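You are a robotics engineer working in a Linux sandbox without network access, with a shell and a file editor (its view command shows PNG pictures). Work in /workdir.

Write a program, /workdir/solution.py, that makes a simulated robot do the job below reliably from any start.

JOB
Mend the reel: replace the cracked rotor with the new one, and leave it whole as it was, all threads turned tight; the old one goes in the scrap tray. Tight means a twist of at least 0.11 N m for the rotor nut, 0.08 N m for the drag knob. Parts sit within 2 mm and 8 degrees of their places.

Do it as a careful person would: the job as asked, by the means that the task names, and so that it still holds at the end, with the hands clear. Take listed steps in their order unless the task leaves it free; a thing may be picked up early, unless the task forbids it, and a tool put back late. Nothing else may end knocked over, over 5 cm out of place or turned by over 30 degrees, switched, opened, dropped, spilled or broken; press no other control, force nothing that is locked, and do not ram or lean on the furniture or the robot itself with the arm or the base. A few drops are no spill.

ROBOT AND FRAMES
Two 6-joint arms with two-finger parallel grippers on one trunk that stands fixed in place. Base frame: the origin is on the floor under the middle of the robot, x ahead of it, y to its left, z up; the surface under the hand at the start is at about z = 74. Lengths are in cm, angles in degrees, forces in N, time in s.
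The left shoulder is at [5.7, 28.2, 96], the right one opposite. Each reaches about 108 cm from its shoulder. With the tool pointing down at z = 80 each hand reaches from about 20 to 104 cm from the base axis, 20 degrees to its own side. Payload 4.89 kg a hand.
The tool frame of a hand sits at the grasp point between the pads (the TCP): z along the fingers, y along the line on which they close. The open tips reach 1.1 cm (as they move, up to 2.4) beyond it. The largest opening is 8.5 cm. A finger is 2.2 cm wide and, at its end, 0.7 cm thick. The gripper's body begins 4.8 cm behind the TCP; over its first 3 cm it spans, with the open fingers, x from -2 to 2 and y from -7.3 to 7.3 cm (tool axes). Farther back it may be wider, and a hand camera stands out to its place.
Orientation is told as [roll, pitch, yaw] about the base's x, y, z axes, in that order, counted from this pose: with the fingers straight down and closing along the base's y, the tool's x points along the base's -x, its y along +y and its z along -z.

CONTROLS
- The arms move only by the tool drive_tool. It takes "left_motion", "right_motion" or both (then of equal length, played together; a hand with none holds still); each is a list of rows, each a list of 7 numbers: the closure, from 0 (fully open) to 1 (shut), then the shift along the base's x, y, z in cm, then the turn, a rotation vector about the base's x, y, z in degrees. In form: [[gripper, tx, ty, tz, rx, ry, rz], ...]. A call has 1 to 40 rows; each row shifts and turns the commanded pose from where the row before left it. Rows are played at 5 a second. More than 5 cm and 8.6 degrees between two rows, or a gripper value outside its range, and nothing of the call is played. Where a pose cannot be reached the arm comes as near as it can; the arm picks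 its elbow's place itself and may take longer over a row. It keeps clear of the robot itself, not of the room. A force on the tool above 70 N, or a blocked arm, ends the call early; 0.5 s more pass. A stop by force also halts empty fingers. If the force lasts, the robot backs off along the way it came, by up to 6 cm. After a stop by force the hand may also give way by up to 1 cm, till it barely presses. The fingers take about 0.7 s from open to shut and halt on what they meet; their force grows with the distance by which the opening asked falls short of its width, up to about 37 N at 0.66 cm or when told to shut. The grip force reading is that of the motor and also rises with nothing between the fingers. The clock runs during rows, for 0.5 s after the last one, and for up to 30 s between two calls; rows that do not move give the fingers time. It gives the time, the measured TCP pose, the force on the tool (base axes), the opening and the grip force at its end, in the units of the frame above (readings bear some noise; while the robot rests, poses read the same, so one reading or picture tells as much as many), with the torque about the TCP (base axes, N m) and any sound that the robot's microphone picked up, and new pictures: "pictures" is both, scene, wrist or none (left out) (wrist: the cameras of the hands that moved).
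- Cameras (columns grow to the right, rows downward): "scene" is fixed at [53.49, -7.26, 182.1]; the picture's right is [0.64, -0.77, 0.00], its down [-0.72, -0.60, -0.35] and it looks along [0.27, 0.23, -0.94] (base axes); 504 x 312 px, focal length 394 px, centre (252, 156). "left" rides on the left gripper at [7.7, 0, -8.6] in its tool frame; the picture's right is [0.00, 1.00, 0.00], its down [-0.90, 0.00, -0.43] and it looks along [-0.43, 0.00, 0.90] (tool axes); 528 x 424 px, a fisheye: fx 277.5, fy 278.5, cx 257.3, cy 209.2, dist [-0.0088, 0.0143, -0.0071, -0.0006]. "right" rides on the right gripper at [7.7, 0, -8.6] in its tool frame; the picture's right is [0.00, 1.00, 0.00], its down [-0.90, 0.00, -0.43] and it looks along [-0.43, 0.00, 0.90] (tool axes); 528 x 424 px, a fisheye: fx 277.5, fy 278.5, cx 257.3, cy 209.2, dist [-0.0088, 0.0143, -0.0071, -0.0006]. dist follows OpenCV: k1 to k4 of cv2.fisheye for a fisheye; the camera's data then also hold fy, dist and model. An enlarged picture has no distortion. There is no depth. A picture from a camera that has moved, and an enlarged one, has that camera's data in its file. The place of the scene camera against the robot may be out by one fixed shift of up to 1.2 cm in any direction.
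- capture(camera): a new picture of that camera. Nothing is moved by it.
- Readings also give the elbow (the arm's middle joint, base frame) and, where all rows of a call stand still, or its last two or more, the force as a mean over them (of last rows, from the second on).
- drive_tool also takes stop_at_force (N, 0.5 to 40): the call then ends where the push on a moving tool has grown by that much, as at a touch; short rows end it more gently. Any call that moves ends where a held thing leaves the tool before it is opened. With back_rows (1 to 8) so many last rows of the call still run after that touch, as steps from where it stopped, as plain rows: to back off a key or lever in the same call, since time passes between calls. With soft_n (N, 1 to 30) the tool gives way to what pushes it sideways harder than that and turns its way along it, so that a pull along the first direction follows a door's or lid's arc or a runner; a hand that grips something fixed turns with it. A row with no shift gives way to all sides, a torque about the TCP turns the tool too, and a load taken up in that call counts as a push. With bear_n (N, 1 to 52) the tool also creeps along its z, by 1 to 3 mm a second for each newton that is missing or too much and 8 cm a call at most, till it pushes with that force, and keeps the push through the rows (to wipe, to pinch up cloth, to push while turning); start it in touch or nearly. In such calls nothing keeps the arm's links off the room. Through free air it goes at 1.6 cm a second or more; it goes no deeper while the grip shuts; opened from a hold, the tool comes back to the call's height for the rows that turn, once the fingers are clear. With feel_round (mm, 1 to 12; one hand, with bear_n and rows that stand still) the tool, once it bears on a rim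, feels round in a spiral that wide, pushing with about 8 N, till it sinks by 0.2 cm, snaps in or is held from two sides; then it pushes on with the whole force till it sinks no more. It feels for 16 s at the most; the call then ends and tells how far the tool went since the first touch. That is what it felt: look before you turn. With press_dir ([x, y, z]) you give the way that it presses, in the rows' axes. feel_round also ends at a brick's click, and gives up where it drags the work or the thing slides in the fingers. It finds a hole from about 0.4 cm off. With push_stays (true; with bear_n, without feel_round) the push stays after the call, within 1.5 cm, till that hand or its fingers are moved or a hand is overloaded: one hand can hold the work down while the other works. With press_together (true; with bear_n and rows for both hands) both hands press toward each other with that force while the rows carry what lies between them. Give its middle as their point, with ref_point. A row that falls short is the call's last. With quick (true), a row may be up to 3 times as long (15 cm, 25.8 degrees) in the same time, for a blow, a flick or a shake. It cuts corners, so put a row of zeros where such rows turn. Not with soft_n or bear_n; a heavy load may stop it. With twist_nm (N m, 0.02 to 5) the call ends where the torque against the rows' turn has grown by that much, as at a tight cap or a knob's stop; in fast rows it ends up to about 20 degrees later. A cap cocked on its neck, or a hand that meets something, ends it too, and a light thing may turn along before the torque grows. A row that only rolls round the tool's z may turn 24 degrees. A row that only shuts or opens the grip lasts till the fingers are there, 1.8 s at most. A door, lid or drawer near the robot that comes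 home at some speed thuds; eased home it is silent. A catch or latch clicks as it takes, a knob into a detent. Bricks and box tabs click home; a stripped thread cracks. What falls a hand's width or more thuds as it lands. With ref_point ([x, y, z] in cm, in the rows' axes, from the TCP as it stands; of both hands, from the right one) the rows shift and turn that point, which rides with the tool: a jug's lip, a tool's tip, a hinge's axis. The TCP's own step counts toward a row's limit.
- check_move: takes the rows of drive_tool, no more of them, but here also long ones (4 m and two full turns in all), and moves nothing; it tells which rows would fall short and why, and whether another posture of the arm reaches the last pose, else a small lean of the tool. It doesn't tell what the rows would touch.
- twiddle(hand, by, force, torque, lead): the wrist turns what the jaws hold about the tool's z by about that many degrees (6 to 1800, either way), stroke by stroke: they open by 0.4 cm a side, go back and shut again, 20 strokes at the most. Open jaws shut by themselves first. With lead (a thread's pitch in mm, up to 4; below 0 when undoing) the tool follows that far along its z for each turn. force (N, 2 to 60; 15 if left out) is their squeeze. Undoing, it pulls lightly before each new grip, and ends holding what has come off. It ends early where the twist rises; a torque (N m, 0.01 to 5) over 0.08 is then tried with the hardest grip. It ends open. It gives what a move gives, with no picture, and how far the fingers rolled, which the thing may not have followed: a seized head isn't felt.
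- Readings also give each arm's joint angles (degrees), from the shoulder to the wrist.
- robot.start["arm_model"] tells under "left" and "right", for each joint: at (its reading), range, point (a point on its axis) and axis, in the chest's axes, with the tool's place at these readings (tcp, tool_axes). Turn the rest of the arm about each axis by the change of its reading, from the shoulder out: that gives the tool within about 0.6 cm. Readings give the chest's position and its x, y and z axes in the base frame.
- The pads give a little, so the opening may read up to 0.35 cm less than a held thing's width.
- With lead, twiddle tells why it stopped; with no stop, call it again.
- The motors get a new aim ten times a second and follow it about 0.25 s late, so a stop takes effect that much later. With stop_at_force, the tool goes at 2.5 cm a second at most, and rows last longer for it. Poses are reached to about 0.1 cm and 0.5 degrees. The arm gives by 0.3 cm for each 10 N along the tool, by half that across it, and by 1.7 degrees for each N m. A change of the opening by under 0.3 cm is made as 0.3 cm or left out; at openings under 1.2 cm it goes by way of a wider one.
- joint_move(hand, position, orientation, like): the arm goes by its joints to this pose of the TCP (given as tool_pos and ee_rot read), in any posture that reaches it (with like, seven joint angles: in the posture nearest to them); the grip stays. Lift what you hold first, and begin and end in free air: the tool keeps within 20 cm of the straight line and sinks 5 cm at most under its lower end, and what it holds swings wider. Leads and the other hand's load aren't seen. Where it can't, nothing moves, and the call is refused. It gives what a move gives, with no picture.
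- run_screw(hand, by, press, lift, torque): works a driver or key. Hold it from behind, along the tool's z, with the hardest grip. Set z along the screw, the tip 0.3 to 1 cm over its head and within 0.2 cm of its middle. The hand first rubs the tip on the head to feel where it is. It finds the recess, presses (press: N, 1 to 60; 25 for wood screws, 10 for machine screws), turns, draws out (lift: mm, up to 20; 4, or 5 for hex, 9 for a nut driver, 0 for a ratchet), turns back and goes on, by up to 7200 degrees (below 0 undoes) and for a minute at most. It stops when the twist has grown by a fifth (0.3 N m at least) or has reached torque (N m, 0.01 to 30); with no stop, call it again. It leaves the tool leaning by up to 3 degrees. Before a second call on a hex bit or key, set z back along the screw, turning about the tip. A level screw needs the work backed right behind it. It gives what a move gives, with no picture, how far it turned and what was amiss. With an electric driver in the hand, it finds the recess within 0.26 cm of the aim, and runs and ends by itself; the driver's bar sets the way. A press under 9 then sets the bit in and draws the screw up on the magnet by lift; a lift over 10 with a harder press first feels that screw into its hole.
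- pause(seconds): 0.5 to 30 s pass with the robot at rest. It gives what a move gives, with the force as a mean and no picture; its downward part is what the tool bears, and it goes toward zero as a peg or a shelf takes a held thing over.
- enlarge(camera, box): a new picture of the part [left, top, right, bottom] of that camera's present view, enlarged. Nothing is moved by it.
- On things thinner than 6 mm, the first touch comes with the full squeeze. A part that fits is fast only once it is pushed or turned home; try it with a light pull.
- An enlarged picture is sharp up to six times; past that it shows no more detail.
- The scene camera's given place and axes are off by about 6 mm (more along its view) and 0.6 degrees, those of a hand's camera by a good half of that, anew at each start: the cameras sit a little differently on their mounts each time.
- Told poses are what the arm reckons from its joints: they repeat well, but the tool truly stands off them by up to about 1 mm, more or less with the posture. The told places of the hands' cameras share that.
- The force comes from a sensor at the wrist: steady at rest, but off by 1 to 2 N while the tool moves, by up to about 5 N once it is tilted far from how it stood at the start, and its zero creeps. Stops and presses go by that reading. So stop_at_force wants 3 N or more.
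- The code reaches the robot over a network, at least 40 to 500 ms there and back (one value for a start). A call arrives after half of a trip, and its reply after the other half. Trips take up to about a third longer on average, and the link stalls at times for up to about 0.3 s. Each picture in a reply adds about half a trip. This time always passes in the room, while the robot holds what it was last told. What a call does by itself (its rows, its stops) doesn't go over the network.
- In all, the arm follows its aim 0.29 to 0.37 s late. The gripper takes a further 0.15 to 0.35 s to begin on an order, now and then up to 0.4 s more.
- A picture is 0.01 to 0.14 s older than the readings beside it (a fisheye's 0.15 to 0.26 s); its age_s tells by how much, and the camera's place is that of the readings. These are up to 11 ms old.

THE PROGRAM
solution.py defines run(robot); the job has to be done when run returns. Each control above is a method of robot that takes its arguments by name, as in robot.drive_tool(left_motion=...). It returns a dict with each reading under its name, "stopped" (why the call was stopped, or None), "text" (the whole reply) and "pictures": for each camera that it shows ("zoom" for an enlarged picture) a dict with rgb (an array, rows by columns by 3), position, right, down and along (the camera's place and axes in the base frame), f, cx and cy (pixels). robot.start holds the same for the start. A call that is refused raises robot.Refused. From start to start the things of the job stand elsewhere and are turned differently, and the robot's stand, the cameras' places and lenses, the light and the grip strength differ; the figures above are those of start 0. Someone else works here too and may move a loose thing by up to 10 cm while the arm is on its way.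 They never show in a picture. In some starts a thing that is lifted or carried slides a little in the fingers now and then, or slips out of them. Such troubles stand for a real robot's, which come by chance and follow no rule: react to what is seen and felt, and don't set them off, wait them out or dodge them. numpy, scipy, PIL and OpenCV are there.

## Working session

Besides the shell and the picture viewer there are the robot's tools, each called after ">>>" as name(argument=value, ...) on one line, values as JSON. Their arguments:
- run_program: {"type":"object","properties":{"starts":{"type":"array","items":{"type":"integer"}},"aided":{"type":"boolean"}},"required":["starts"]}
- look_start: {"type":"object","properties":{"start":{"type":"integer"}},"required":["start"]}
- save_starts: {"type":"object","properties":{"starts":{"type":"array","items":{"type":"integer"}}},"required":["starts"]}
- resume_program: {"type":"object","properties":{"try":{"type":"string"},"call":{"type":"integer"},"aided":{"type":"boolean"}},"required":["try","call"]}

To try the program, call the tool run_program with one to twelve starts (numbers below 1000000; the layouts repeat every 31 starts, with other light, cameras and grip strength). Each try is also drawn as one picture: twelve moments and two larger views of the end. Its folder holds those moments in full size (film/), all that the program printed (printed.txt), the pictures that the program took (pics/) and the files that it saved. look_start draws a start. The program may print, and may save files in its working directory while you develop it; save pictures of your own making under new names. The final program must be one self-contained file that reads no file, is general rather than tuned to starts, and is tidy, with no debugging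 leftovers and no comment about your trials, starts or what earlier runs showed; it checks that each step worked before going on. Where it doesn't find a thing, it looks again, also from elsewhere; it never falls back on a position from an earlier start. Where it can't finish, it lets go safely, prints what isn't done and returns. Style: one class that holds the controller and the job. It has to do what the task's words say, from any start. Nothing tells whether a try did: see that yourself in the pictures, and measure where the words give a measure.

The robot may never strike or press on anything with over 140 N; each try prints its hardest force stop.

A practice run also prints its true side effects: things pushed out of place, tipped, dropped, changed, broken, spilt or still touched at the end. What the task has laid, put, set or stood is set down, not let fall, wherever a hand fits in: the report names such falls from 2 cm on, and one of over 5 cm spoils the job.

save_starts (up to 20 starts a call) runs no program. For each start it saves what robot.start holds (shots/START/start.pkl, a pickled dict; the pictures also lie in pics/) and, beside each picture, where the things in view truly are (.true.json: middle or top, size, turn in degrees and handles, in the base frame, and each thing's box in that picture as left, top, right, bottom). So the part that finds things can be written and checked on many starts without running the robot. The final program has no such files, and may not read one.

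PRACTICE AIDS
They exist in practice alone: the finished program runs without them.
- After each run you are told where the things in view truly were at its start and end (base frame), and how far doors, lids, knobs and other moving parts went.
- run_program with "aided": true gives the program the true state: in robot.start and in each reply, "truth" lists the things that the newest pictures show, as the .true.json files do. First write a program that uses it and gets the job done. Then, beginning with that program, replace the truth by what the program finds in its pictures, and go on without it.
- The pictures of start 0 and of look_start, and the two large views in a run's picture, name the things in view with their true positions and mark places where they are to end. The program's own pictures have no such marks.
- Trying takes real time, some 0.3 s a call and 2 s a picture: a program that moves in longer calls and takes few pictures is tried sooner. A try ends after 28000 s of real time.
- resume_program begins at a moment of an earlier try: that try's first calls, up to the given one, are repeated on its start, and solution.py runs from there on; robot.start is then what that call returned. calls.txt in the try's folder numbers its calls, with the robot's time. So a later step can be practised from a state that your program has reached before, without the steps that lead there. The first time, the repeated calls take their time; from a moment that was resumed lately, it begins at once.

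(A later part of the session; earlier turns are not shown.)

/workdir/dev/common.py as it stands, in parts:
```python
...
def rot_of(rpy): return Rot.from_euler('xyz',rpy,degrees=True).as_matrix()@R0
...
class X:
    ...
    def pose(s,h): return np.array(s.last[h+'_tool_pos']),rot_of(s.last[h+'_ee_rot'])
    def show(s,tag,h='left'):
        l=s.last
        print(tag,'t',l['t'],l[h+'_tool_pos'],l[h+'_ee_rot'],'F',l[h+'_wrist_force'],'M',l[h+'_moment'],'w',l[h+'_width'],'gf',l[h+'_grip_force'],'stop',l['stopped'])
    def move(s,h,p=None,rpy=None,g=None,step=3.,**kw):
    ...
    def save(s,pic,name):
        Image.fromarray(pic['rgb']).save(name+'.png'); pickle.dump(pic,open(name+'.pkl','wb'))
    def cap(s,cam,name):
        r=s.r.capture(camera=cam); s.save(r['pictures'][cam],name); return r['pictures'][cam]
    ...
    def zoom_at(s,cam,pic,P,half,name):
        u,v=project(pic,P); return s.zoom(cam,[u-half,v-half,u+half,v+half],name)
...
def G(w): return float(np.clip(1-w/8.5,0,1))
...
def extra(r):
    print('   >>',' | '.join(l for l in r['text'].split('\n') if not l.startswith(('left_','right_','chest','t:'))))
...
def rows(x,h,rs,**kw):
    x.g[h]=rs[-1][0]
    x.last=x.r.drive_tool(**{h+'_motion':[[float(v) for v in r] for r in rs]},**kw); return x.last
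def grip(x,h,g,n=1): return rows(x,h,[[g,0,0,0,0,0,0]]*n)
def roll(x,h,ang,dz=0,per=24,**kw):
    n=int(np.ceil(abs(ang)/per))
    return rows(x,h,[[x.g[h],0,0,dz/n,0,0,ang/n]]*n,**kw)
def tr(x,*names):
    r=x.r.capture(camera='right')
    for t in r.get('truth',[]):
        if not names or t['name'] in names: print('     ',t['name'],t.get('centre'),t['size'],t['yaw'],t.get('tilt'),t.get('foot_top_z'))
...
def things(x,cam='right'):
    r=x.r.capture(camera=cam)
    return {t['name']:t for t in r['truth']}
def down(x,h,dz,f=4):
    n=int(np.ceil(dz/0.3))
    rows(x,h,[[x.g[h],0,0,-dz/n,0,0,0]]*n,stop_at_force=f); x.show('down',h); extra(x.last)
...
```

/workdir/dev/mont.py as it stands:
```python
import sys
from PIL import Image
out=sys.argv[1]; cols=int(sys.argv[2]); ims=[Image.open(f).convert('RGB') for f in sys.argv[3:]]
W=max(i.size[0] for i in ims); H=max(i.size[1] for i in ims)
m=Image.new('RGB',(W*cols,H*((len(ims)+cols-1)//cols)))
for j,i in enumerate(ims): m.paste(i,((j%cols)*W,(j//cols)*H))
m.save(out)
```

>>> resume_program(try="runs/008_start1", call=191, aided=true)

```text
start 1: the program ran to its end; ended at 454 s after 146 calls; force stops 1, the hardest at 95 N; side effects: rl knob is still touched; rl rotor old was dropped, not set down; picture: runs/009_start1/film.png
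truly, at the start (base frame, cm): rotor middle [79.3, 48.2, 77.1], turned 159.0 degrees; spool middle [82.0, 15.0, 89.2], turned -90.0 degrees; drag knob middle [82.0, 15.0, 93.7], turned -90.0 degrees; cracked rotor middle [80.7, 15.0, 86.3], turned -90.0 degrees; scrap top [81.2, -18.8, 74.4], turned -123.0 degrees
truly, at the end (base frame, cm): rotor middle [80.7, 15.1, 86.3], turned -91.0 degrees; click wheel middle [82.0, 15.0, 89.0], turned -86.0 degrees; spool spacer middle [82.0, 15.0, 89.9], turned -92.0 degrees; spool middle [82.0, 15.0, 89.2], turned -90.0 degrees; rotor nut middle [65.1, 37.9, 74.5], turned -102.0 degrees; drag knob middle [82.0, 15.0, 94.2], turned -40.0 degrees; cracked rotor middle [73.3, -5.2, 77.1], turned -100.0 degrees; scrap top [81.2, -18.8, 74.4], turned -123.0 degrees; scrap tray middle [81.2, -18.8, 75.5], turned -123.0 degrees; leaflet middle [114.1, 7.7, 87.3], turned -97.0 degrees; reel oil bottle middle [111.0, -25.0, 78.6], turned -90.0 degrees
p 443.0 [82.03, 14.96, 95.22] 72.9 F [0.3, 0.3, 0.1] Mz 0.02 w 3.76  
step 443.9 [82.03, 14.96, 95.22] 69.0 F [-0.3, -0.2, 0.0] Mz 0.01 w 3.76  
step 445.1 [82.03, 14.96, 95.22] 64.9 F [0.0, -0.4, 0.0] Mz 0.01 w 3.76  
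step 446.1 [82.03, 14.96, 95.22] 60.9 F [0.0, 0.1, 0.2] Mz 0.03 w 3.76  
step 447.0 [82.03, 14.96, 95.22] 57.0 F [-0.1, 0.1, 0.1] Mz 0.02 w 3.76  
step 447.9 [82.03, 14.96, 95.22] 53.1 F [0.1, -0.2, 0.2] Mz 0.01 w 3.76  
step 448.8 [82.03, 14.96, 95.22] 48.8 F [-0.1, 0.0, 0.0] Mz 0.01 w 3.76  
step 449.8 [82.03, 14.96, 95.22] 45.0 F [-0.1, -0.1, 0.0] Mz 0.03 w 3.76  
step 450.7 [82.03, 14.96, 95.21] 40.9 F [-0.3, 0.2, 0.3] Mz 0.02 w 3.76  
step 451.6 [82.03, 14.96, 95.21] 36.9 F [0.1, 0.3, -0.1] Mz 0.0 w 3.76  
step 452.5 [82.03, 14.96, 95.21] 33.1 F [0.0, 0.1, 0.4] Mz 0.02 w 3.76  
step 453.4 [82.03, 14.96, 95.21] 28.9 F [0.0, -0.4, 0.4] Mz 0.01 w 3.76  
t: 453.4
left_tool_pos: [82.03, 14.96, 95.21]
left_ee_rot: [0.1, -0.1, 28.9]
left_wrist_force: [0.0, -0.4, 0.4]
left_moment: [0.02, 0.01, 0.01]
left_width: 3.76
left_grip_force: 34.4
left_joint angles: [10.1, 46.5, 0.0, 52.1, 98.5, 90.1, 39.0]
left_elbow: [36.21, 35.89, 125.29]
right_tool_pos: [82.09, -3.36, 92.64]
right_ee_rot: [-4.6, -55.5, 95.1]
right_wrist_force: [0.7, 1.0, 1.7]
right_moment: [-0.32, 0.0, 0.12]
right_width: 8.53
right_grip_force: 0.1
right_joint angles: [3.9, 49.7, 0.0, 68.1, 124.2, 34.6, -85.4]
right_elbow: [38.29, -39.09, 123.49]
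left joints allow a turn about the tool's z of: [210.0, -130.0]
chest position: [-0.01, 0.01, 96.0]
chest axes: [[1.0, 0.0, 0.0], [0.0, 1.0, 0.0], [0.0, 0.0, 1.0]]
stops so far: 1, the hardest at 95 N
      drag knob [82.0, 15.0, 94.2] [3.8, 3.8, 2.4] -40.0 0 [93.0, 95.4]
      rotor [80.7, 15.1, 86.3] [9.0, 8.0, 6.2] -91.0 0 [83.2, 89.4]
      click wheel [82.0, 15.0, 89.0] [2.3, 2.3, 0.9] -86.0 1 [88.5, 89.5]
      spool spacer [82.0, 15.0, 89.9] [1.6, 1.6, 1.0] -92.0 1 [89.4, 90.4]
      spool [82.0, 15.0, 89.2] [5.5, 5.5, 6.2] -90.0 1 [86.1, 92.4]
      rotor nut [65.1, 37.9, 74.5] [2.5, 2.5, 1.0] -102.0 0 [74.0, 75.0]
      drag knob [82.0, 15.0, 94.2] [3.8, 3.8, 2.4] -40.0 0 [93.0, 95.4]
      cracked rotor [73.3, -5.2, 77.1] [9.0, 8.0, 6.2] -100.0 0 [74.0, 80.2]
      scrap None [13.4, 13.4] -123.0 None None
      scrap tray [81.2, -18.8, 75.5] [14.0, 14.0, 3.0] -123.0 0 [74.0, 77.0]
      leaflet [114.1, 7.7, 87.3] [42.0, 19.3, 26.5] -97.0 0 [74.0, 100.5]
      reel oil bottle [111.0, -25.0, 78.6] [3.2, 3.2, 9.2] -90.0 0 [74.0, 83.2]
```

```bash
cd /workdir; d=$(ls -d runs/* | tail -1); echo $d; cd $d; grep -v '^move\|>>\|^left_\|^right_\|^chest' printed.txt | cut -c1-150; tail -1 calls.txt; python3 /workdir/dev/mont.py /workdir/dev/m.png 2 new_top.png new_in.png new_over.png spool_over.png
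```

```text
runs/009_start1
got 289.6 [78.85, 47.05, 79.62] -21.0 F [-0.1, 0.2, 0.4] Mz 0.02 w 4.2  
dn 301.5 [82.14, 15.05, 92.53] 89.9 F [-0.5, -0.2, -0.3] Mz -0.01 w 4.2 stopped in row 17 (left hand): the force on the tool changed 
      rotor [80.8, 15.0, 90.0] [9.0, 8.0, 6.2] -90.0 0 [86.9, 93.2]
      rotor [80.7, 15.0, 86.3] [9.0, 8.0, 6.2] -91.0 0 [83.2, 89.4]
got 310.5 [65.99, 37.97, 76.57] 0.3 F [0.0, 0.0, 0.5] Mz 0.03 w 2.39  
dn 318.2 [81.95, 15.04, 95.8] 154.8 F [-0.5, -0.1, 1.2] Mz 0.02 w 0.0 stopped in row 3 (left hand): the force on the tool changed  
      rotor [80.7, 15.0, 86.3] [9.0, 8.0, 6.2] -91.0 0 [83.2, 89.4]
      rotor nut [65.1, 37.9, 74.5] [2.5, 2.5, 1.0] -102.0 0 [74.0, 75.0]
pre 319.2 [81.95, 15.04, 95.8] 154.8 F [-0.2, 0.1, 2.8] Mz 0.02 w 0.0  
turn 323.1 [81.93, 15.06, 95.8] -175.2 F [-0.2, 1.4, 5.0] Mz 0.01 w 0.0  
      rotor nut [65.1, 37.9, 74.5] [2.5, 2.5, 1.0] -102.0 0 [74.0, 75.0]
pull 324.5 [81.94, 15.02, 95.8] -175.0 F [0.5, 0.4, 0.8] Mz 0.02 w 0.0  
turn 332.7 [81.95, 15.01, 95.51] 153.6 F [0.0, -0.9, 0.2] Mz -0.11 w 0.57 stopped in row 2 (left hand): the torque grew by the amount  
      rotor nut [65.1, 37.9, 74.5] [2.5, 2.5, 1.0] -102.0 0 [74.0, 75.0]
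step 333.7 [81.96, 15.0, 95.51] 151.3 F [0.4, -0.4, 0.1] Mz 0.14 w 0.57  
step 334.6 [81.96, 15.01, 95.51] 147.3 F [-0.1, 0.2, 0.3] Mz 0.13 w 0.57  
step 335.6 [81.96, 15.02, 95.51] 143.1 F [0.0, 0.4, 0.4] Mz 0.1 w 0.57  
step 336.5 [81.96, 15.02, 95.53] 139.0 F [-0.5, 0.4, 0.9] Mz 0.02 w 0.53  
step 337.4 [81.96, 15.03, 95.55] 135.1 F [0.5, 0.1, 0.6] Mz 0.11 w 0.53  
step 338.3 [81.98, 15.04, 95.58] 131.3 F [0.3, 0.5, 0.7] Mz 0.08 w 0.53  
step 339.2 [81.96, 15.04, 95.81] 126.8 F [-1.5, 0.3, 6.4] Mz 0.01 w 0.0  
step 340.6 [81.96, 15.05, 95.81] 123.1 F [-0.3, 0.3, 1.3] Mz 0.01 w 0.0 stopped in row 1 (left hand): the held thing left the tool;  
step 341.5 [81.96, 15.04, 95.81] 118.9 F [-0.4, 0.1, 0.3] Mz 0.01 w 0.0  
step 342.4 [81.96, 15.04, 95.81] 115.0 F [-0.1, 0.0, -0.1] Mz -0.01 w 0.0  
step 343.3 [81.96, 15.04, 95.81] 111.2 F [-0.1, -0.2, 0.0] Mz 0.0 w 0.0  
step 344.3 [81.96, 15.04, 95.81] 107.2 F [-0.4, -0.6, 0.1] Mz 0.01 w 0.0  
step 345.2 [81.96, 15.03, 95.81] 103.0 F [0.1, -0.1, 0.3] Mz 0.01 w 0.0  
step 346.1 [81.96, 15.03, 95.81] 99.2 F [-0.1, -0.1, -0.1] Mz 0.0 w 0.0  
step 347.0 [81.97, 15.03, 95.81] 95.0 F [-0.2, 0.2, 0.3] Mz 0.0 w 0.0  
step 347.9 [81.97, 15.03, 95.81] 91.2 F [0.1, 0.6, 0.0] Mz 0.01 w 0.0  
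step 349.1 [81.97, 15.03, 95.81] 87.1 F [-0.3, 0.2, 0.1] Mz -0.01 w 0.0  
step 350.0 [81.97, 15.02, 95.81] 82.9 F [0.0, 0.1, 0.2] Mz 0.02 w 0.0  
step 350.9 [81.97, 15.02, 95.81] 79.1 F [-0.1, -0.3, 0.1] Mz 0.01 w 0.0  
step 351.9 [81.97, 15.02, 95.81] 75.0 F [0.0, 0.1, -0.1] Mz 0.0 w 0.0  
step 352.8 [81.97, 15.02, 95.82] 71.0 F [-0.5, 0.3, 0.3] Mz -0.01 w 0.0  
step 353.7 [81.98, 15.03, 95.82] 67.2 F [-0.2, -0.2, 0.2] Mz 0.01 w 0.0  
step 354.6 [81.98, 15.02, 95.82] 62.9 F [-0.2, 0.0, 0.1] Mz 0.01 w 0.0  
step 355.5 [81.98, 15.03, 95.83] 59.0 F [-0.4, 0.1, 0.2] Mz 0.01 w 0.0  
step 356.4 [81.98, 15.03, 95.83] 55.2 F [0.1, 0.1, 0.0] Mz -0.01 w 0.0  
t: 356.4
left joints allow a turn about the tool's z of: [240.0, -110.0]
stops so far: 1, the hardest at 95 N
      rotor nut [65.1, 37.9, 74.5] [2.5, 2.5, 1.0] -102.0 0 [74.0, 75.0]
      rotor [80.7, 15.0, 86.3] [9.0, 8.0, 6.2] -91.0 0 [83.2, 89.4]
got 365.0 [70.12, 4.15, 76.53] 0.1 F [-0.1, 0.2, 0.5] Mz 0.02 w 2.29  
dn 370.4 [82.15, 14.94, 95.75] 0.1 F [0.3, 0.1, -0.5] Mz -0.01 w 2.29 stopped in row 3 (left hand): the force on the tool changed  
got 377.2 [66.01, 11.95, 76.57] 0.1 F [0.0, 0.0, 0.2] Mz 0.02 w 1.6  
dn 382.5 [82.03, 15.1, 95.85] 0.1 F [0.3, -1.5, 0.4] Mz 0.0 w 1.6 stopped in row 3 (left hand): the force on the tool changed  
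      click wheel [82.0, 15.0, 89.0] [2.3, 2.3, 0.9] -85.0 1 [88.5, 89.5]
      spool spacer [82.0, 14.9, 90.0] [1.6, 1.6, 1.0] -91.0 1 [89.4, 90.5]
got 390.3 [66.01, 20.03, 80.13] 0.1 F [0.2, -0.3, 0.6] Mz 0.02 w 5.44  
dn 398.0 [82.12, 15.03, 94.92] 0.1 F [0.0, 0.3, -0.5] Mz 0.01 w 5.44 stopped in row 12 (left hand): the force on the tool changed 
      spool [82.0, 15.0, 89.2] [5.5, 5.5, 6.2] -90.0 1 [86.1, 92.4]
got 406.4 [66.01, 30.0, 76.46] 0.1 F [0.0, -0.4, 0.1] Mz 0.03 w 3.76  
dn 414.3 [82.0, 14.95, 95.54] 154.6 F [-0.2, 0.1, 1.6] Mz 0.02 w 3.76 stopped in row 4 (left hand): the force on the tool changed  
      drag knob [82.0, 15.0, 94.3] [3.8, 3.8, 2.4] 57.0 0 [93.1, 95.5]
pre 415.3 [82.01, 14.96, 95.55] 154.6 F [0.3, -0.3, 3.1] Mz 0.02 w 3.76  
turn 419.7 [82.03, 14.98, 95.47] -175.4 F [0.6, 0.3, 3.1] Mz 0.03 w 3.76  
      drag knob [82.0, 15.0, 94.2] [3.8, 3.8, 2.4] 86.0 0 [93.0, 95.4]
pull 421.1 [82.03, 14.98, 95.47] -175.3 F [0.3, 0.0, 1.1] Mz 0.0 w 3.76  
turn 429.9 [82.03, 14.96, 95.24] 126.5 F [-0.8, 0.2, 0.8] Mz 0.01 w 3.76 stopped in row 3 (left hand): the torque grew by the amount  
      drag knob [82.0, 15.0, 94.2] [3.8, 3.8, 2.4] 60.0 0 [93.0, 95.4]
step 430.9 [82.03, 14.96, 95.24] 125.0 F [-0.2, 0.0, 0.4] Mz 0.02 w 3.76  
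step 431.9 [82.03, 14.96, 95.24] 120.9 F [0.2, -0.1, 0.3] Mz 0.01 w 3.76  
step 432.9 [82.03, 14.96, 95.24] 116.9 F [0.1, 0.1, 0.5] Mz 0.01 w 3.76  
step 433.8 [82.03, 14.96, 95.24] 113.0 F [0.2, -0.2, 0.8] Mz 0.02 w 3.76  
step 434.7 [82.03, 14.96, 95.23] 108.8 F [-0.1, 0.1, 0.0] Mz 0.02 w 3.76  
step 435.6 [82.03, 14.96, 95.23] 105.0 F [0.0, 0.2, 0.1] Mz 0.0 w 3.76  
step 436.6 [82.03, 14.96, 95.23] 100.9 F [0.0, 0.2, 0.3] Mz 0.03 w 3.76  
step 437.5 [82.03, 14.96, 95.23] 97.1 F [-0.1, -0.4, 0.5] Mz 0.02 w 3.76  
step 438.4 [82.03, 14.96, 95.23] 93.0 F [-0.2, 0.1, 0.1] Mz 0.03 w 3.76  
step 439.3 [82.03, 14.96, 95.23] 89.1 F [0.2, 0.2, 0.6] Mz 0.03 w 3.76  
step 440.2 [82.03, 14.96, 95.23] 84.8 F [0.3, -0.2, 0.2] Mz 0.03 w 3.76  
step 441.2 [82.03, 14.96, 95.23] 81.1 F [-0.3, 0.3, 0.4] Mz 0.01 w 3.76  
step 442.1 [82.03, 14.96, 95.23] 76.9 F [0.0, 0.0, 0.4] Mz 0.02 w 3.76  
step 443.0 [82.03, 14.96, 95.22] 72.9 F [0.3, 0.3, 0.1] Mz 0.02 w 3.76  
step 443.9 [82.03, 14.96, 95.22] 69.0 F [-0.3, -0.2, 0.0] Mz 0.01 w 3.76  
step 445.1 [82.03, 14.96, 95.22] 64.9 F [0.0, -0.4, 0.0] Mz 0.01 w 3.76  
step 446.1 [82.03, 14.96, 95.22] 60.9 F [0.0, 0.1, 0.2] Mz 0.03 w 3.76  
step 447.0 [82.03, 14.96, 95.22] 57.0 F [-0.1, 0.1, 0.1] Mz 0.02 w 3.76  
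step 447.9 [82.03, 14.96, 95.22] 53.1 F [0.1, -0.2, 0.2] Mz 0.01 w 3.76  
step 448.8 [82.03, 14.96, 95.22] 48.8 F [-0.1, 0.0, 0.0] Mz 0.01 w 3.76  
step 449.8 [82.03, 14.96, 95.22] 45.0 F [-0.1, -0.1, 0.0] Mz 0.03 w 3.76  
step 450.7 [82.03, 14.96, 95.21] 40.9 F [-0.3, 0.2, 0.3] Mz 0.02 w 3.76  
step 451.6 [82.03, 14.96, 95.21] 36.9 F [0.1, 0.3, -0.1] Mz 0.0 w 3.76  
step 452.5 [82.03, 14.96, 95.21] 33.1 F [0.0, 0.1, 0.4] Mz 0.02 w 3.76  
step 453.4 [82.03, 14.96, 95.21] 28.9 F [0.0, -0.4, 0.4] Mz 0.01 w 3.76  
t: 453.4
left joints allow a turn about the tool's z of: [210.0, -130.0]
stops so far: 1, the hardest at 95 N
      drag knob [82.0, 15.0, 94.2] [3.8, 3.8, 2.4] -40.0 0 [93.0, 95.4]
      rotor [80.7, 15.1, 86.3] [9.0, 8.0, 6.2] -91.0 0 [83.2, 89.4]
      click wheel [82.0, 15.0, 89.0] [2.3, 2.3, 0.9] -86.0 1 [88.5, 89.5]
      spool spacer [82.0, 15.0, 89.9] [1.6, 1.6, 1.0] -92.0 1 [89.4, 90.4]
      spool [82.0, 15.0, 89.2] [5.5, 5.5, 6.2] -90.0 1 [86.1, 92.4]
      rotor nut [65.1, 37.9, 74.5] [2.5, 2.5, 1.0] -102.0 0 [74.0, 75.0]
      drag knob [82.0, 15.0, 94.2] [3.8, 3.8, 2.4] -40.0 0 [93.0, 95.4]
      cracked rotor [73.3, -5.2, 77.1] [9.0, 8.0, 6.2] -100.0 0 [74.0, 80.2]
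      scrap None [13.4, 13.4] -123.0 None None
      scrap tray [81.2, -18.8, 75.5] [14.0, 14.0, 3.0] -123.0 0 [74.0, 77.0]
      leaflet [114.1, 7.7, 87.3] [42.0, 19.3, 26.5] -97.0 0 [74.0, 100.5]
      reel oil bottle [111.0, -25.0, 78.6] [3.2, 3.2, 9.2] -90.0 0 [74.0, 83.2]
337 453.6 s capture
```

View /workdir/dev/m.png

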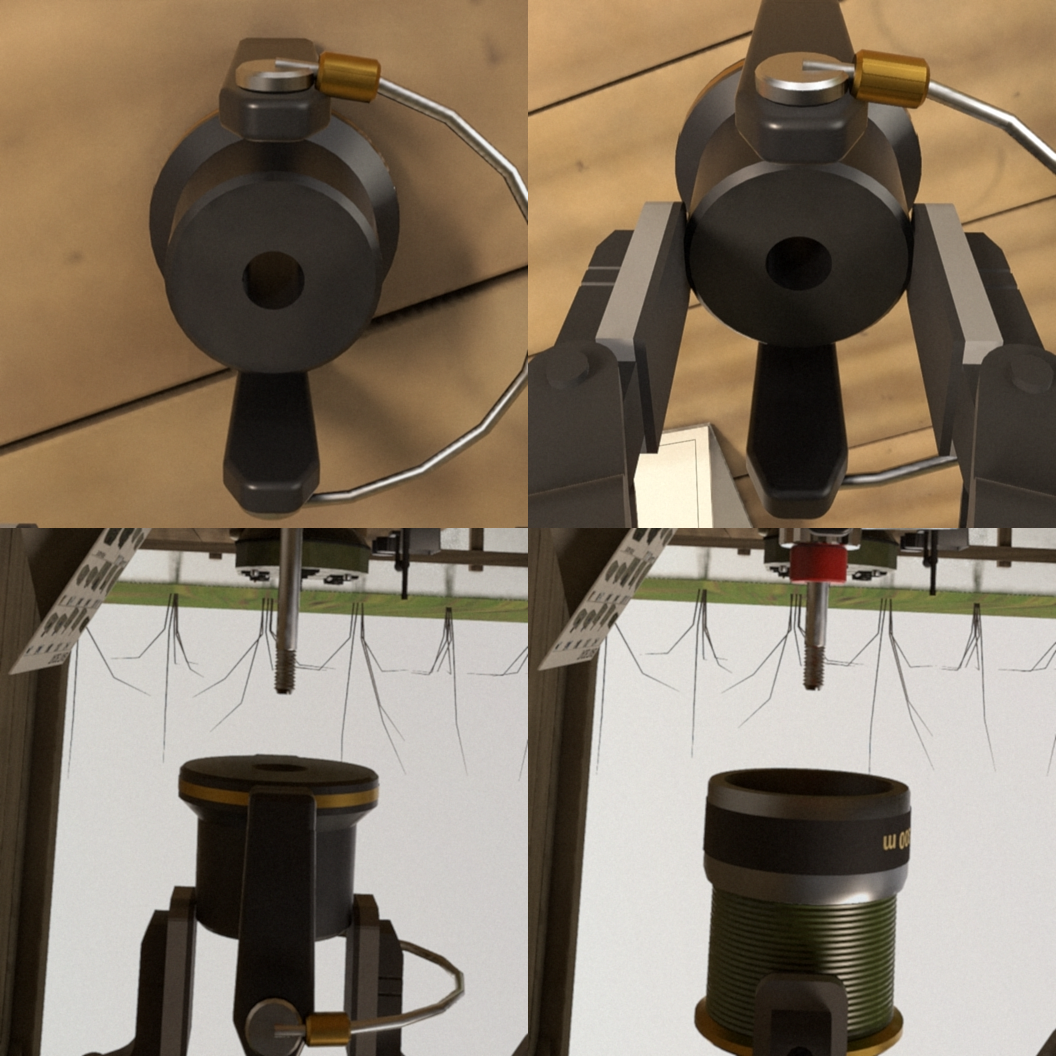

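```bash
cd /workdir; cat > dev/e8.py <<'EOF'
def both(x,tl,tr_,rpy):
    out={}
    n=0; D={}
    for h,t in (('left',tl),('right',tr_)):
        p0,Ra=x.pose(h); rv=Rot.from_matrix(rot_of(rpy)@Ra.T).as_rotvec(degrees=True); D[h]=(np.array(t)-p0,rv)
        n=max(n,int(np.ceil(np.linalg.norm(D[h][0])/4.9)),int(np.ceil(np.linalg.norm(rv)/8)))
    x.last=x.r.drive_tool(**{h+'_motion':[[0.,*map(float,d/n),*map(float,rv/n)]]*n for h,(d,rv) in D.items()})
def run(robot):
    x=X(robot); T={t['name']:t for t in robot.start['truth']}
    both(x,[68,27,110],[68,-27,110],[0,-10,0])
    for c in ('left','right','scene'): x.cap(c,'survey_'+c)
    T.update(things(x,'left')); T.update(things(x,'right')); pickle.dump(T,open('truth.pkl','wb'))
    a=np.array(T['spool']['centre'][:2]); h='left' if a[1]>0 else 'right'; s=1 if h=='left' else -1
    o='right' if h=='left' else 'left'
    x.move(o,[50,-45*s,110],[0,0,0],step=4.9)
    x.move(h,[*a,101],[0,0,0],step=4.9)
    def view(n):
        p=x.cap(h,'cal%d_f'%n); x.zoom_at(h,p,[*a,92.3],70,'cal%d'%n); pickle.dump({k:v for k,v in x.last.items() if k!='pictures'},open('read%d.pkl'%n,'wb'))
    view(0); roll(x,h,120); view(1); roll(x,h,-240); view(2)
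    rows(x,h,[[0,0,0,-4,0,0,0]]); view(3); roll(x,h,120); view(4)
    rows(x,h,[[0,-2,2.5*s,2,0,0,0]]*2); view(5)
    x.move(h,[*a,99],g=1); down(x,h,2.5); x.move(h,[*a,99],g=G(5.0)); x.move(h,[*a,95.0],step=2)
    grip(x,h,1); x.show('grip',h)
    def st(tag): l=x.last; print(tag,l['t'],l[h+'_ee_rot'][2],'Mz',l[h+'_moment'][2],(l['stopped'] or '')[:40],[k for k in l['text'].split('\n') if 'sound' in k or 'heard' in k])
    for k in range(5): rows(x,h,[[1,0,0,0,0,0,3]]); st('loosen')
    roll(x,h,45); st('loosen')
    roll(x,h,-90,per=4,twist_nm=0.05); st('twist')
    for k in range(22):
        rows(x,h,[[1,0,0,0,0,0,-2 if k<8 else -6]]); st('tight')
    tr(x,'drag knob'); extra(x.last)
    roll(x,h,60); st('loosen');tr(x,'drag knob')
EOF
cat dev/common.py dev/e8.py > solution.py
```

```text
(no output)
```

>>> run_program(starts=[0,3,4,8], aided=true)

```text
start 0: the program ran to its end; ended at 81 s after 62 calls; force stops 0; side effects: rl knob is still touched; picture: runs/010_start0/film.png
truly, at the start (base frame, cm): rotor middle [88.2, 21.9, 77.1], turned 13.0 degrees; spool middle [82.0, 15.0, 89.2], turned -90.0 degrees; drag knob middle [82.0, 15.0, 93.7], turned -90.0 degrees; cracked rotor middle [80.7, 15.0, 86.3], turned -90.0 degrees; scrap top [89.0, -13.4, 74.4], turned -119.0 degrees
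truly, at the end (base frame, cm): rotor middle [88.2, 21.9, 77.1], turned 13.0 degrees; spool middle [82.0, 15.0, 89.2], turned -90.0 degrees; drag knob middle [82.0, 15.0, 93.7], turned -31.0 degrees; cracked rotor middle [80.7, 15.0, 86.3], turned -90.0 degrees; scrap top [89.0, -13.4, 74.4], turned -119.0 degrees; scrap tray middle [89.0, -13.4, 75.5], turned -119.0 degrees; leaflet middle [115.8, 22.2, 87.3], turned -88.0 degrees
move t 7.2 [50.04, -45.0, 109.98] [0.4, -0.4, 0.1] F [-0.1, 0.5, -0.3] M [-0.08, -0.01, -0.01] w 8.53 gf 0.1 stop None
move t 10.1 [81.98, 15.13, 101.08] [0.0, -0.2, -0.3] F [-0.3, -0.8, -0.7] M [0.11, -0.04, -0.01] w 8.53 gf 0.0 stop None
move t 31.6 [82.02, 14.98, 99.04] [0.0, 0.0, 0.0] F [-0.6, 0.6, -1.2] M [-0.1, -0.1, 0.0] w 0.0 gf 30.0 stop None
down t 34.3 [82.02, 14.98, 97.24] [0.0, 0.0, 0.0] F [-0.5, 1.2, 0.8] M [-0.16, 0.0, 0.0] w 0.0 gf 27.7 stop stopped in row 9 (left hand): the force on the tool changed by as much as was asked; the commanded pose now lies on the row's line, as far along as the tool got
   >> left joints allow a turn about the tool's z of: [180.0, -160.0] | stopped in row 9 (left hand): the force on the tool changed by as much as was asked; the commanded pose now lies on the row's line, as far along as the tool got
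move t 36.2 [82.04, 15.03, 99.0] [0.0, 0.0, 0.0] F [-0.1, 0.4, -1.4] M [-0.05, -0.03, -0.02] w 4.95 gf 0.1 stop None
move t 37.8 [82.06, 15.0, 95.03] [0.0, 0.0, 0.0] F [0.0, 0.6, -0.3] M [-0.08, -0.01, 0.01] w 4.95 gf 0.2 stop None
grip t 40.2 [82.06, 14.99, 95.04] [-0.1, 0.0, -0.1] F [-0.2, 0.9, -0.6] M [-0.12, -0.05, 0.0] w 3.8 gf 36.9 stop None
loosen 41.4 2.7 Mz -0.14  []
loosen 42.7 5.5 Mz -0.15  []
loosen 43.8 8.5 Mz -0.11  []
loosen 45.0 11.5 Mz -0.11  []
loosen 46.3 14.6 Mz -0.09  []
loosen 47.7 59.9 Mz -0.02  []
twist 51.0 21.2 Mz -0.05 stopped in row 11 (left hand): the torqu []
tight 52.1 19.2 Mz 0.07  []
tight 53.3 17.3 Mz 0.09  []
tight 54.6 15.4 Mz 0.1  []
tight 55.8 13.5 Mz 0.11  []
tight 57.0 11.6 Mz 0.11  []
tight 58.2 9.6 Mz 0.13  []
tight 59.4 7.6 Mz 0.13  []
tight 60.6 5.6 Mz 0.15  []
tight 61.9 -0.3 Mz 0.28  []
tight 63.1 -6.2 Mz 0.3  []
tight 64.4 -12.5 Mz 0.1  []
tight 65.7 -17.5 Mz 0.64  []
tight 67.0 -23.7 Mz 0.59  []
tight 68.2 -30.0 Mz 0.44  []
tight 69.7 -36.3 Mz 0.26  []
tight 70.8 -42.5 Mz 0.11  []
tight 72.0 -47.8 Mz 0.66  []
tight 73.2 -53.9 Mz 0.59  []
tight 74.5 -59.8 Mz 0.43  []
tight 75.9 -66.2 Mz 0.27  []
tight 77.1 -72.4 Mz 0.15  []
tight 78.3 -77.6 Mz 0.65  []
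      drag knob [82.0, 15.0, 93.7] [3.8, 3.8, 2.4] -90.0 0 [92.5, 94.9]
   >> left joints allow a turn about the tool's z of: [100.0, -240.0]
loosen 80.5 -18.6 Mz -0.01  []
      drag knob [82.0, 15.0, 93.7] [3.8, 3.8, 2.4] -31.0 0 [92.5, 94.9]

start 3: the program ran to its end; ended at 67 s after 62 calls; force stops 0; side effects: rl knob is still touched; picture: runs/010_start3/film.png
truly, at the start (base frame, cm): rotor middle [85.1, 26.4, 77.1], turned 82.0 degrees; spool middle [82.0, -5.0, 89.2], turned -90.0 degrees; drag knob middle [82.0, -5.0, 93.7], turned -90.0 degrees; cracked rotor middle [80.7, -5.0, 86.3], turned -90.0 degrees; scrap top [83.1, -25.9, 74.4], turned -114.0 degrees
truly, at the end (base frame, cm): rotor middle [85.1, 26.4, 77.1], turned 82.0 degrees; spool middle [82.0, -5.0, 89.2], turned -90.0 degrees; drag knob middle [82.0, -5.0, 93.7], turned -32.0 degrees; cracked rotor middle [80.7, -5.0, 86.3], turned -90.0 degrees; scrap top [83.1, -25.9, 74.4], turned -114.0 degrees; scrap tray middle [83.1, -25.9, 75.5], turned -114.0 degrees; leaflet middle [108.0, 5.9, 87.3], turned -79.0 degrees
move t 5.9 [50.0, 45.04, 110.01] [-0.1, -0.1, 0.0] F [-0.5, 0.1, -0.7] M [0.01, -0.03, 0.0] w 8.53 gf 0.1 stop None
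move t 8.0 [81.96, -4.98, 100.98] [-0.1, 0.0, -0.1] F [-0.1, -0.2, 0.2] M [0.03, -0.03, -0.01] w 8.53 gf 0.1 stop None
move t 24.6 [82.05, -4.99, 99.02] [-0.1, -0.1, -0.2] F [-0.7, -0.1, -0.5] M [0.0, -0.12, 0.0] w 0.0 gf 35.2 stop None
down t 27.2 [82.04, -4.99, 97.26] [-0.1, -0.1, -0.2] F [-0.1, -0.7, 0.7] M [0.09, 0.02, 0.01] w 0.0 gf 35.5 stop stopped in row 9 (right hand): the force on the tool changed by as much as was asked; the commanded pose now lies on the row's line, as far along as the tool got
   >> right joints allow a turn about the tool's z of: [150.0, -190.0] | stopped in row 9 (right hand): the force on the tool changed by as much as was asked; the commanded pose now lies on the row's line, as far along as the tool got
move t 28.9 [82.01, -4.98, 98.94] [-0.1, -0.2, -0.2] F [-0.5, 0.2, -0.2] M [-0.01, -0.07, -0.02] w 5.0 gf 0.1 stop None
move t 30.2 [81.97, -5.0, 95.07] [-0.1, -0.2, -0.2] F [-0.2, 0.3, 0.3] M [-0.05, -0.02, 0.01] w 5.0 gf 0.2 stop None
grip t 31.6 [81.99, -5.0, 95.06] [-0.1, -0.2, -0.2] F [0.2, 0.2, 0.5] M [-0.03, 0.02, 0.02] w 3.81 gf 43.8 stop None
loosen 32.7 2.6 Mz -0.15  []
loosen 33.8 5.6 Mz -0.14  []
loosen 34.8 8.6 Mz -0.11  []
loosen 35.9 11.6 Mz -0.1  []
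loosen 37.0 14.7 Mz -0.1  []
loosen 38.2 59.9 Mz -0.01  []
twist 41.2 20.2 Mz -0.07 stopped in row 12 (right hand): the torq []
tight 42.3 19.1 Mz 0.07  []
tight 43.4 16.9 Mz 0.08  []
tight 44.4 15.1 Mz 0.1  []
tight 45.5 13.0 Mz 0.1  []
tight 46.5 11.0 Mz 0.15  []
tight 47.6 9.1 Mz 0.14  []
tight 48.6 7.1 Mz 0.14  []
tight 49.7 4.9 Mz 0.16  []
tight 50.8 -0.4 Mz 0.56  []
tight 51.8 -6.3 Mz 0.52  []
tight 52.9 -12.5 Mz 0.35  []
tight 53.9 -17.5 Mz 0.97  []
tight 55.0 -23.6 Mz 0.89  []
tight 56.1 -30.0 Mz 0.69  []
tight 57.1 -36.3 Mz 0.51  []
tight 58.2 -42.8 Mz 0.38  []
tight 59.4 -47.5 Mz 0.98  []
tight 60.4 -53.9 Mz 0.87  []
tight 61.5 -60.0 Mz 0.7  []
tight 62.6 -66.6 Mz 0.49  []
tight 63.7 -72.4 Mz 0.37  []
tight 64.7 -77.4 Mz 0.97  []
      drag knob [82.0, -5.0, 93.7] [3.8, 3.8, 2.4] -90.0 0 [92.5, 94.9]
   >> right joints allow a turn about the tool's z of: [70.0, -270.0]
loosen 66.5 -19.4 Mz -0.02  []
      drag knob [82.0, -5.0, 93.7] [3.8, 3.8, 2.4] -32.0 0 [92.5, 94.9]

start 4: the program ran to its end; ended at 78 s after 62 calls; force stops 0; side effects: rl knob is still touched; picture: runs/010_start4/film.png
truly, at the start (base frame, cm): rotor middle [87.4, 13.3, 77.1], turned 63.0 degrees; spool middle [82.0, 5.0, 89.2], turned -90.0 degrees; drag knob middle [82.0, 5.0, 93.7], turned -90.0 degrees; cracked rotor middle [80.7, 5.0, 86.3], turned -90.0 degrees; scrap top [80.5, -24.3, 74.4], turned -92.0 degrees
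truly, at the end (base frame, cm): rotor middle [87.4, 13.3, 77.1], turned 63.0 degrees; spool middle [82.0, 5.0, 89.2], turned -90.0 degrees; drag knob middle [82.0, 5.0, 93.7], turned -32.0 degrees; cracked rotor middle [80.7, 5.0, 86.3], turned -90.0 degrees; scrap top [80.5, -24.3, 74.4], turned -92.0 degrees; leaflet middle [111.8, 9.4, 87.3], turned -74.0 degrees; scrap tray middle [80.5, -24.3, 75.5], turned -92.0 degrees
move t 6.9 [50.03, -44.85, 109.96] [0.2, -0.5, -0.1] F [0.3, 0.6, -0.9] M [-0.1, 0.06, 0.0] w 8.51 gf 0.1 stop None
move t 9.1 [81.91, 4.95, 100.97] [0.2, 0.1, -0.2] F [-0.8, 0.2, -0.6] M [-0.05, -0.1, 0.01] w 8.51 gf 0.0 stop None
move t 29.8 [81.96, 5.1, 98.96] [0.2, -0.2, -0.3] F [-0.5, 0.0, -1.0] M [0.0, -0.08, 0.0] w 0.0 gf 27.8 stop None
down t 32.4 [81.94, 5.12, 97.3] [0.2, -0.2, -0.3] F [-0.4, -0.5, 1.5] M [0.1, 0.0, 0.01] w 0.0 gf 28.5 stop stopped in row 9 (left hand): the force on the tool changed by as much as was asked; the commanded pose now lies on the row's line, as far along as the tool got
   >> left joints allow a turn about the tool's z of: [190.0, -150.0] | stopped in row 9 (left hand): the force on the tool changed by as much as was asked; the commanded pose now lies on the row's line, as far along as the tool got
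move t 34.2 [82.02, 5.05, 98.97] [0.1, -0.3, -0.3] F [-0.2, -0.1, -0.2] M [-0.02, -0.02, 0.01] w 4.99 gf 0.1 stop None
move t 35.5 [81.96, 4.94, 95.03] [0.2, -0.3, -0.3] F [-0.2, -0.1, 0.1] M [0.02, -0.02, 0.02] w 4.99 gf 0.0 stop None
grip t 37.7 [81.97, 4.99, 95.06] [0.2, -0.3, -0.3] F [0.1, 0.3, 0.2] M [-0.03, 0.0, 0.01] w 3.81 gf 35.5 stop None
loosen 38.9 2.6 Mz -0.15  []
loosen 40.1 5.4 Mz -0.13  []
loosen 41.2 8.4 Mz -0.12  []
loosen 42.4 11.7 Mz -0.08  []
loosen 43.6 14.6 Mz -0.08  []
loosen 45.0 59.7 Mz -0.01  []
twist 49.2 21.4 Mz -0.04 stopped in row 11 (left hand): the torqu []
tight 50.4 19.7 Mz 0.07  []
tight 51.6 17.7 Mz 0.1  []
tight 52.7 15.7 Mz 0.09  []
tight 53.9 13.6 Mz 0.12  []
tight 55.1 11.8 Mz 0.12  []
tight 56.3 9.8 Mz 0.13  []
tight 57.5 7.9 Mz 0.16  []
tight 58.6 5.9 Mz 0.16  []
tight 59.8 -0.1 Mz 0.16  []
tight 61.0 -5.7 Mz 0.41  []
tight 62.1 -12.3 Mz 0.23  []
tight 63.3 -17.2 Mz 0.71  []
tight 64.5 -23.2 Mz 0.72  []
tight 65.7 -29.6 Mz 0.57  []
tight 66.8 -35.9 Mz 0.42  []
tight 68.0 -42.1 Mz 0.19  []
tight 69.2 -47.2 Mz 0.7  []
tight 70.3 -53.3 Mz 0.69  []
tight 71.5 -59.6 Mz 0.57  []
tight 72.7 -65.7 Mz 0.43  []
tight 73.8 -72.1 Mz 0.2  []
tight 75.0 -77.2 Mz 0.72  []
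      drag knob [82.0, 5.0, 93.7] [3.8, 3.8, 2.4] -90.0 0 [92.5, 94.9]
   >> left joints allow a turn about the tool's z of: [110.0, -230.0]
loosen 77.1 -18.6 Mz -0.01  []
      drag knob [82.0, 5.0, 93.7] [3.8, 3.8, 2.4] -32.0 0 [92.5, 94.9]

start 8: the program ran to its end; ended at 63 s after 62 calls; force stops 0; side effects: rl knob is still touched; picture: runs/010_start8/film.png
truly, at the start (base frame, cm): rotor middle [70.5, 26.2, 77.1], turned -163.0 degrees; spool middle [87.0, 15.0, 89.2], turned -90.0 degrees; drag knob middle [87.0, 15.0, 93.7], turned -90.0 degrees; cracked rotor middle [85.7, 15.0, 86.3], turned -90.0 degrees; scrap top [80.3, -4.6, 74.4], turned -53.0 degrees
truly, at the end (base frame, cm): rotor middle [70.5, 26.2, 77.1], turned -163.0 degrees; spool middle [87.0, 15.0, 89.2], turned -90.0 degrees; drag knob middle [87.0, 15.0, 93.7], turned -32.0 degrees; cracked rotor middle [85.7, 15.0, 86.3], turned -90.0 degrees; scrap top [80.3, -4.6, 74.4], turned -53.0 degrees; scrap tray middle [80.3, -4.6, 75.5], turned -53.0 degrees; leaflet middle [112.9, 6.1, 87.3], turned -83.0 degrees
move t 5.5 [49.94, -44.94, 110.02] [0.0, -0.4, -0.1] F [0.8, 0.2, -0.2] M [-0.03, 0.12, 0.0] w 8.53 gf 0.1 stop None
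move t 8.0 [87.0, 15.04, 101.09] [0.0, -0.1, 0.0] F [-0.3, 0.3, 0.1] M [-0.03, -0.04, -0.01] w 8.53 gf 0.0 stop None
move t 23.9 [87.03, 14.91, 99.0] [0.1, 0.1, -0.1] F [-0.7, 0.1, -0.3] M [-0.03, -0.09, 0.01] w 0.0 gf 31.0 stop None
down t 26.4 [87.05, 14.91, 97.25] [0.1, 0.1, -0.1] F [-1.2, -0.3, 0.5] M [0.04, -0.11, 0.0] w 0.0 gf 31.5 stop stopped in row 9 (left hand): the force on the tool changed by as much as was asked; the commanded pose now lies on the row's line, as far along as the tool got
   >> left joints allow a turn about the tool's z of: [180.0, -160.0] | stopped in row 9 (left hand): the force on the tool changed by as much as was asked; the commanded pose now lies on the row's line, as far along as the tool got
move t 27.9 [86.96, 15.03, 99.01] [0.1, 0.0, -0.1] F [0.2, -0.3, 0.0] M [0.03, 0.02, -0.01] w 5.05 gf 0.0 stop None
move t 29.2 [87.01, 15.0, 94.99] [0.1, 0.0, -0.1] F [-0.4, 0.6, -0.1] M [-0.08, -0.06, 0.0] w 5.05 gf 0.1 stop None
grip t 31.2 [87.03, 15.07, 94.99] [0.2, 0.1, -0.1] F [0.5, 2.9, -0.1] M [0.18, -0.19, -0.02] w 3.81 gf 39.5 stop None
loosen 32.1 2.4 Mz -0.14  []
loosen 33.1 5.7 Mz -0.15  []
loosen 34.0 8.7 Mz -0.14  []
loosen 35.0 11.7 Mz -0.13  []
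loosen 35.9 14.9 Mz -0.07  []
loosen 37.1 59.7 Mz -0.03  []
twist 40.1 20.4 Mz -0.07 stopped in row 12 (left hand): the torqu []
tight 41.1 18.4 Mz 0.08  []
tight 42.0 16.8 Mz 0.08  []
tight 43.0 14.7 Mz 0.09  []
tight 43.9 12.8 Mz 0.1  []
tight 44.9 10.8 Mz 0.13  []
tight 45.8 8.9 Mz 0.12  []
tight 46.8 6.7 Mz 0.14  []
tight 47.7 4.9 Mz 0.13  []
tight 48.6 -0.5 Mz 0.6  []
tight 49.6 -6.7 Mz 0.43  []
tight 50.5 -13.0 Mz 0.34  []
tight 51.5 -17.8 Mz 0.84  []
tight 52.5 -24.3 Mz 0.75  []
tight 53.5 -30.2 Mz 0.62  []
tight 54.4 -36.8 Mz 0.43  []
tight 55.4 -42.9 Mz 0.31  []
tight 56.3 -47.9 Mz 0.86  []
tight 57.2 -54.0 Mz 0.76  []
tight 58.2 -60.6 Mz 0.59  []
tight 59.1 -66.6 Mz 0.44  []
tight 60.1 -72.8 Mz 0.31  []
tight 61.0 -77.8 Mz 0.85  []
      drag knob [87.0, 15.0, 93.7] [3.8, 3.8, 2.4] -90.0 0 [92.5, 94.9]
   >> left joints allow a turn about the tool's z of: [100.0, -240.0]
loosen 62.6 -19.5 Mz -0.02  []
      drag knob [87.0, 15.0, 93.7] [3.8, 3.8, 2.4] -32.0 0 [92.5, 94.9]
```

```bash
cd /workdir; ls -d runs/*; for d in $(ls -d runs/* | tail -4); do echo $d; grep '^down\|^grip' $d/printed.txt | cut -c1-90;  grep '^loosen\|^twist\|^tight' $d/printed.txt | awk '{printf "%s:%s%s ", $3,$5,($6=="[]"?"":"*"$0)}'; echo; grep knob $d/printed.txt; done
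```

```text
runs/002_start1
runs/003_start1
runs/004_start1
runs/005_start1
runs/006_start1
runs/007_start1
runs/008_start1
runs/009_start1
runs/010_start0
runs/010_start3
runs/010_start4
runs/010_start8
runs/010_start0
down t 34.3 [82.02, 14.98, 97.24] [0.0, 0.0, 0.0] F [-0.5, 1.2, 0.8] M [-0.16, 0.0, 0.0] w
grip t 40.2 [82.06, 14.99, 95.04] [-0.1, 0.0, -0.1] F [-0.2, 0.9, -0.6] M [-0.12, -0.05, 0
2.7:-0.14 5.5:-0.15 8.5:-0.11 11.5:-0.11 14.6:-0.09 59.9:-0.02 21.2:-0.05*twist 51.0 21.2 Mz -0.05 stopped in row 11 (left hand): the torqu [] 19.2:0.07 17.3:0.09 15.4:0.1 13.5:0.11 11.6:0.11 9.6:0.13 7.6:0.13 5.6:0.15 -0.3:0.28 -6.2:0.3 -12.5:0.1 -17.5:0.64 -23.7:0.59 -30.0:0.44 -36.3:0.26 -42.5:0.11 -47.8:0.66 -53.9:0.59 -59.8:0.43 -66.2:0.27 -72.4:0.15 -77.6:0.65 -18.6:-0.01 
      drag knob [82.0, 15.0, 93.7] [3.8, 3.8, 2.4] -90.0 0 [92.5, 94.9]
      drag knob [82.0, 15.0, 93.7] [3.8, 3.8, 2.4] -31.0 0 [92.5, 94.9]
runs/010_start3
down t 27.2 [82.04, -4.99, 97.26] [-0.1, -0.1, -0.2] F [-0.1, -0.7, 0.7] M [0.09, 0.02, 0.
grip t 31.6 [81.99, -5.0, 95.06] [-0.1, -0.2, -0.2] F [0.2, 0.2, 0.5] M [-0.03, 0.02, 0.02
2.6:-0.15 5.6:-0.14 8.6:-0.11 11.6:-0.1 14.7:-0.1 59.9:-0.01 20.2:-0.07*twist 41.2 20.2 Mz -0.07 stopped in row 12 (right hand): the torq [] 19.1:0.07 16.9:0.08 15.1:0.1 13.0:0.1 11.0:0.15 9.1:0.14 7.1:0.14 4.9:0.16 -0.4:0.56 -6.3:0.52 -12.5:0.35 -17.5:0.97 -23.6:0.89 -30.0:0.69 -36.3:0.51 -42.8:0.38 -47.5:0.98 -53.9:0.87 -60.0:0.7 -66.6:0.49 -72.4:0.37 -77.4:0.97 -19.4:-0.02 
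      drag knob [82.0, -5.0, 93.7] [3.8, 3.8, 2.4] -90.0 0 [92.5, 94.9]
      drag knob [82.0, -5.0, 93.7] [3.8, 3.8, 2.4] -32.0 0 [92.5, 94.9]
runs/010_start4
down t 32.4 [81.94, 5.12, 97.3] [0.2, -0.2, -0.3] F [-0.4, -0.5, 1.5] M [0.1, 0.0, 0.01] w
grip t 37.7 [81.97, 4.99, 95.06] [0.2, -0.3, -0.3] F [0.1, 0.3, 0.2] M [-0.03, 0.0, 0.01] 
2.6:-0.15 5.4:-0.13 8.4:-0.12 11.7:-0.08 14.6:-0.08 59.7:-0.01 21.4:-0.04*twist 49.2 21.4 Mz -0.04 stopped in row 11 (left hand): the torqu [] 19.7:0.07 17.7:0.1 15.7:0.09 13.6:0.12 11.8:0.12 9.8:0.13 7.9:0.16 5.9:0.16 -0.1:0.16 -5.7:0.41 -12.3:0.23 -17.2:0.71 -23.2:0.72 -29.6:0.57 -35.9:0.42 -42.1:0.19 -47.2:0.7 -53.3:0.69 -59.6:0.57 -65.7:0.43 -72.1:0.2 -77.2:0.72 -18.6:-0.01 
      drag knob [82.0, 5.0, 93.7] [3.8, 3.8, 2.4] -90.0 0 [92.5, 94.9]
      drag knob [82.0, 5.0, 93.7] [3.8, 3.8, 2.4] -32.0 0 [92.5, 94.9]
runs/010_start8
down t 26.4 [87.05, 14.91, 97.25] [0.1, 0.1, -0.1] F [-1.2, -0.3, 0.5] M [0.04, -0.11, 0.0
grip t 31.2 [87.03, 15.07, 94.99] [0.2, 0.1, -0.1] F [0.5, 2.9, -0.1] M [0.18, -0.19, -0.0
2.4:-0.14 5.7:-0.15 8.7:-0.14 11.7:-0.13 14.9:-0.07 59.7:-0.03 20.4:-0.07*twist 40.1 20.4 Mz -0.07 stopped in row 12 (left hand): the torqu [] 18.4:0.08 16.8:0.08 14.7:0.09 12.8:0.1 10.8:0.13 8.9:0.12 6.7:0.14 4.9:0.13 -0.5:0.6 -6.7:0.43 -13.0:0.34 -17.8:0.84 -24.3:0.75 -30.2:0.62 -36.8:0.43 -42.9:0.31 -47.9:0.86 -54.0:0.76 -60.6:0.59 -66.6:0.44 -72.8:0.31 -77.8:0.85 -19.5:-0.02 
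      drag knob [87.0, 15.0, 93.7] [3.8, 3.8, 2.4] -90.0 0 [92.5, 94.9]
      drag knob [87.0, 15.0, 93.7] [3.8, 3.8, 2.4] -32.0 0 [92.5, 94.9]
```

```bash
cd /workdir; python3 dev/mont.py dev/m.png 4 runs/010_start0/survey_left.png runs/010_start0/survey_right.png runs/010_start3/survey_left.png runs/010_start3/survey_right.png runs/010_start4/cal0.png runs/010_start4/cal1.png runs/010_start8/cal3.png runs/010_start3/cal5.png; python3 -c "
from PIL import Image
i=Image.open('dev/m.png'); i.resize((i.size[0]*3//4,i.size[1]*3//4)).save('dev/m.png')"
```

```text
(no output)
```

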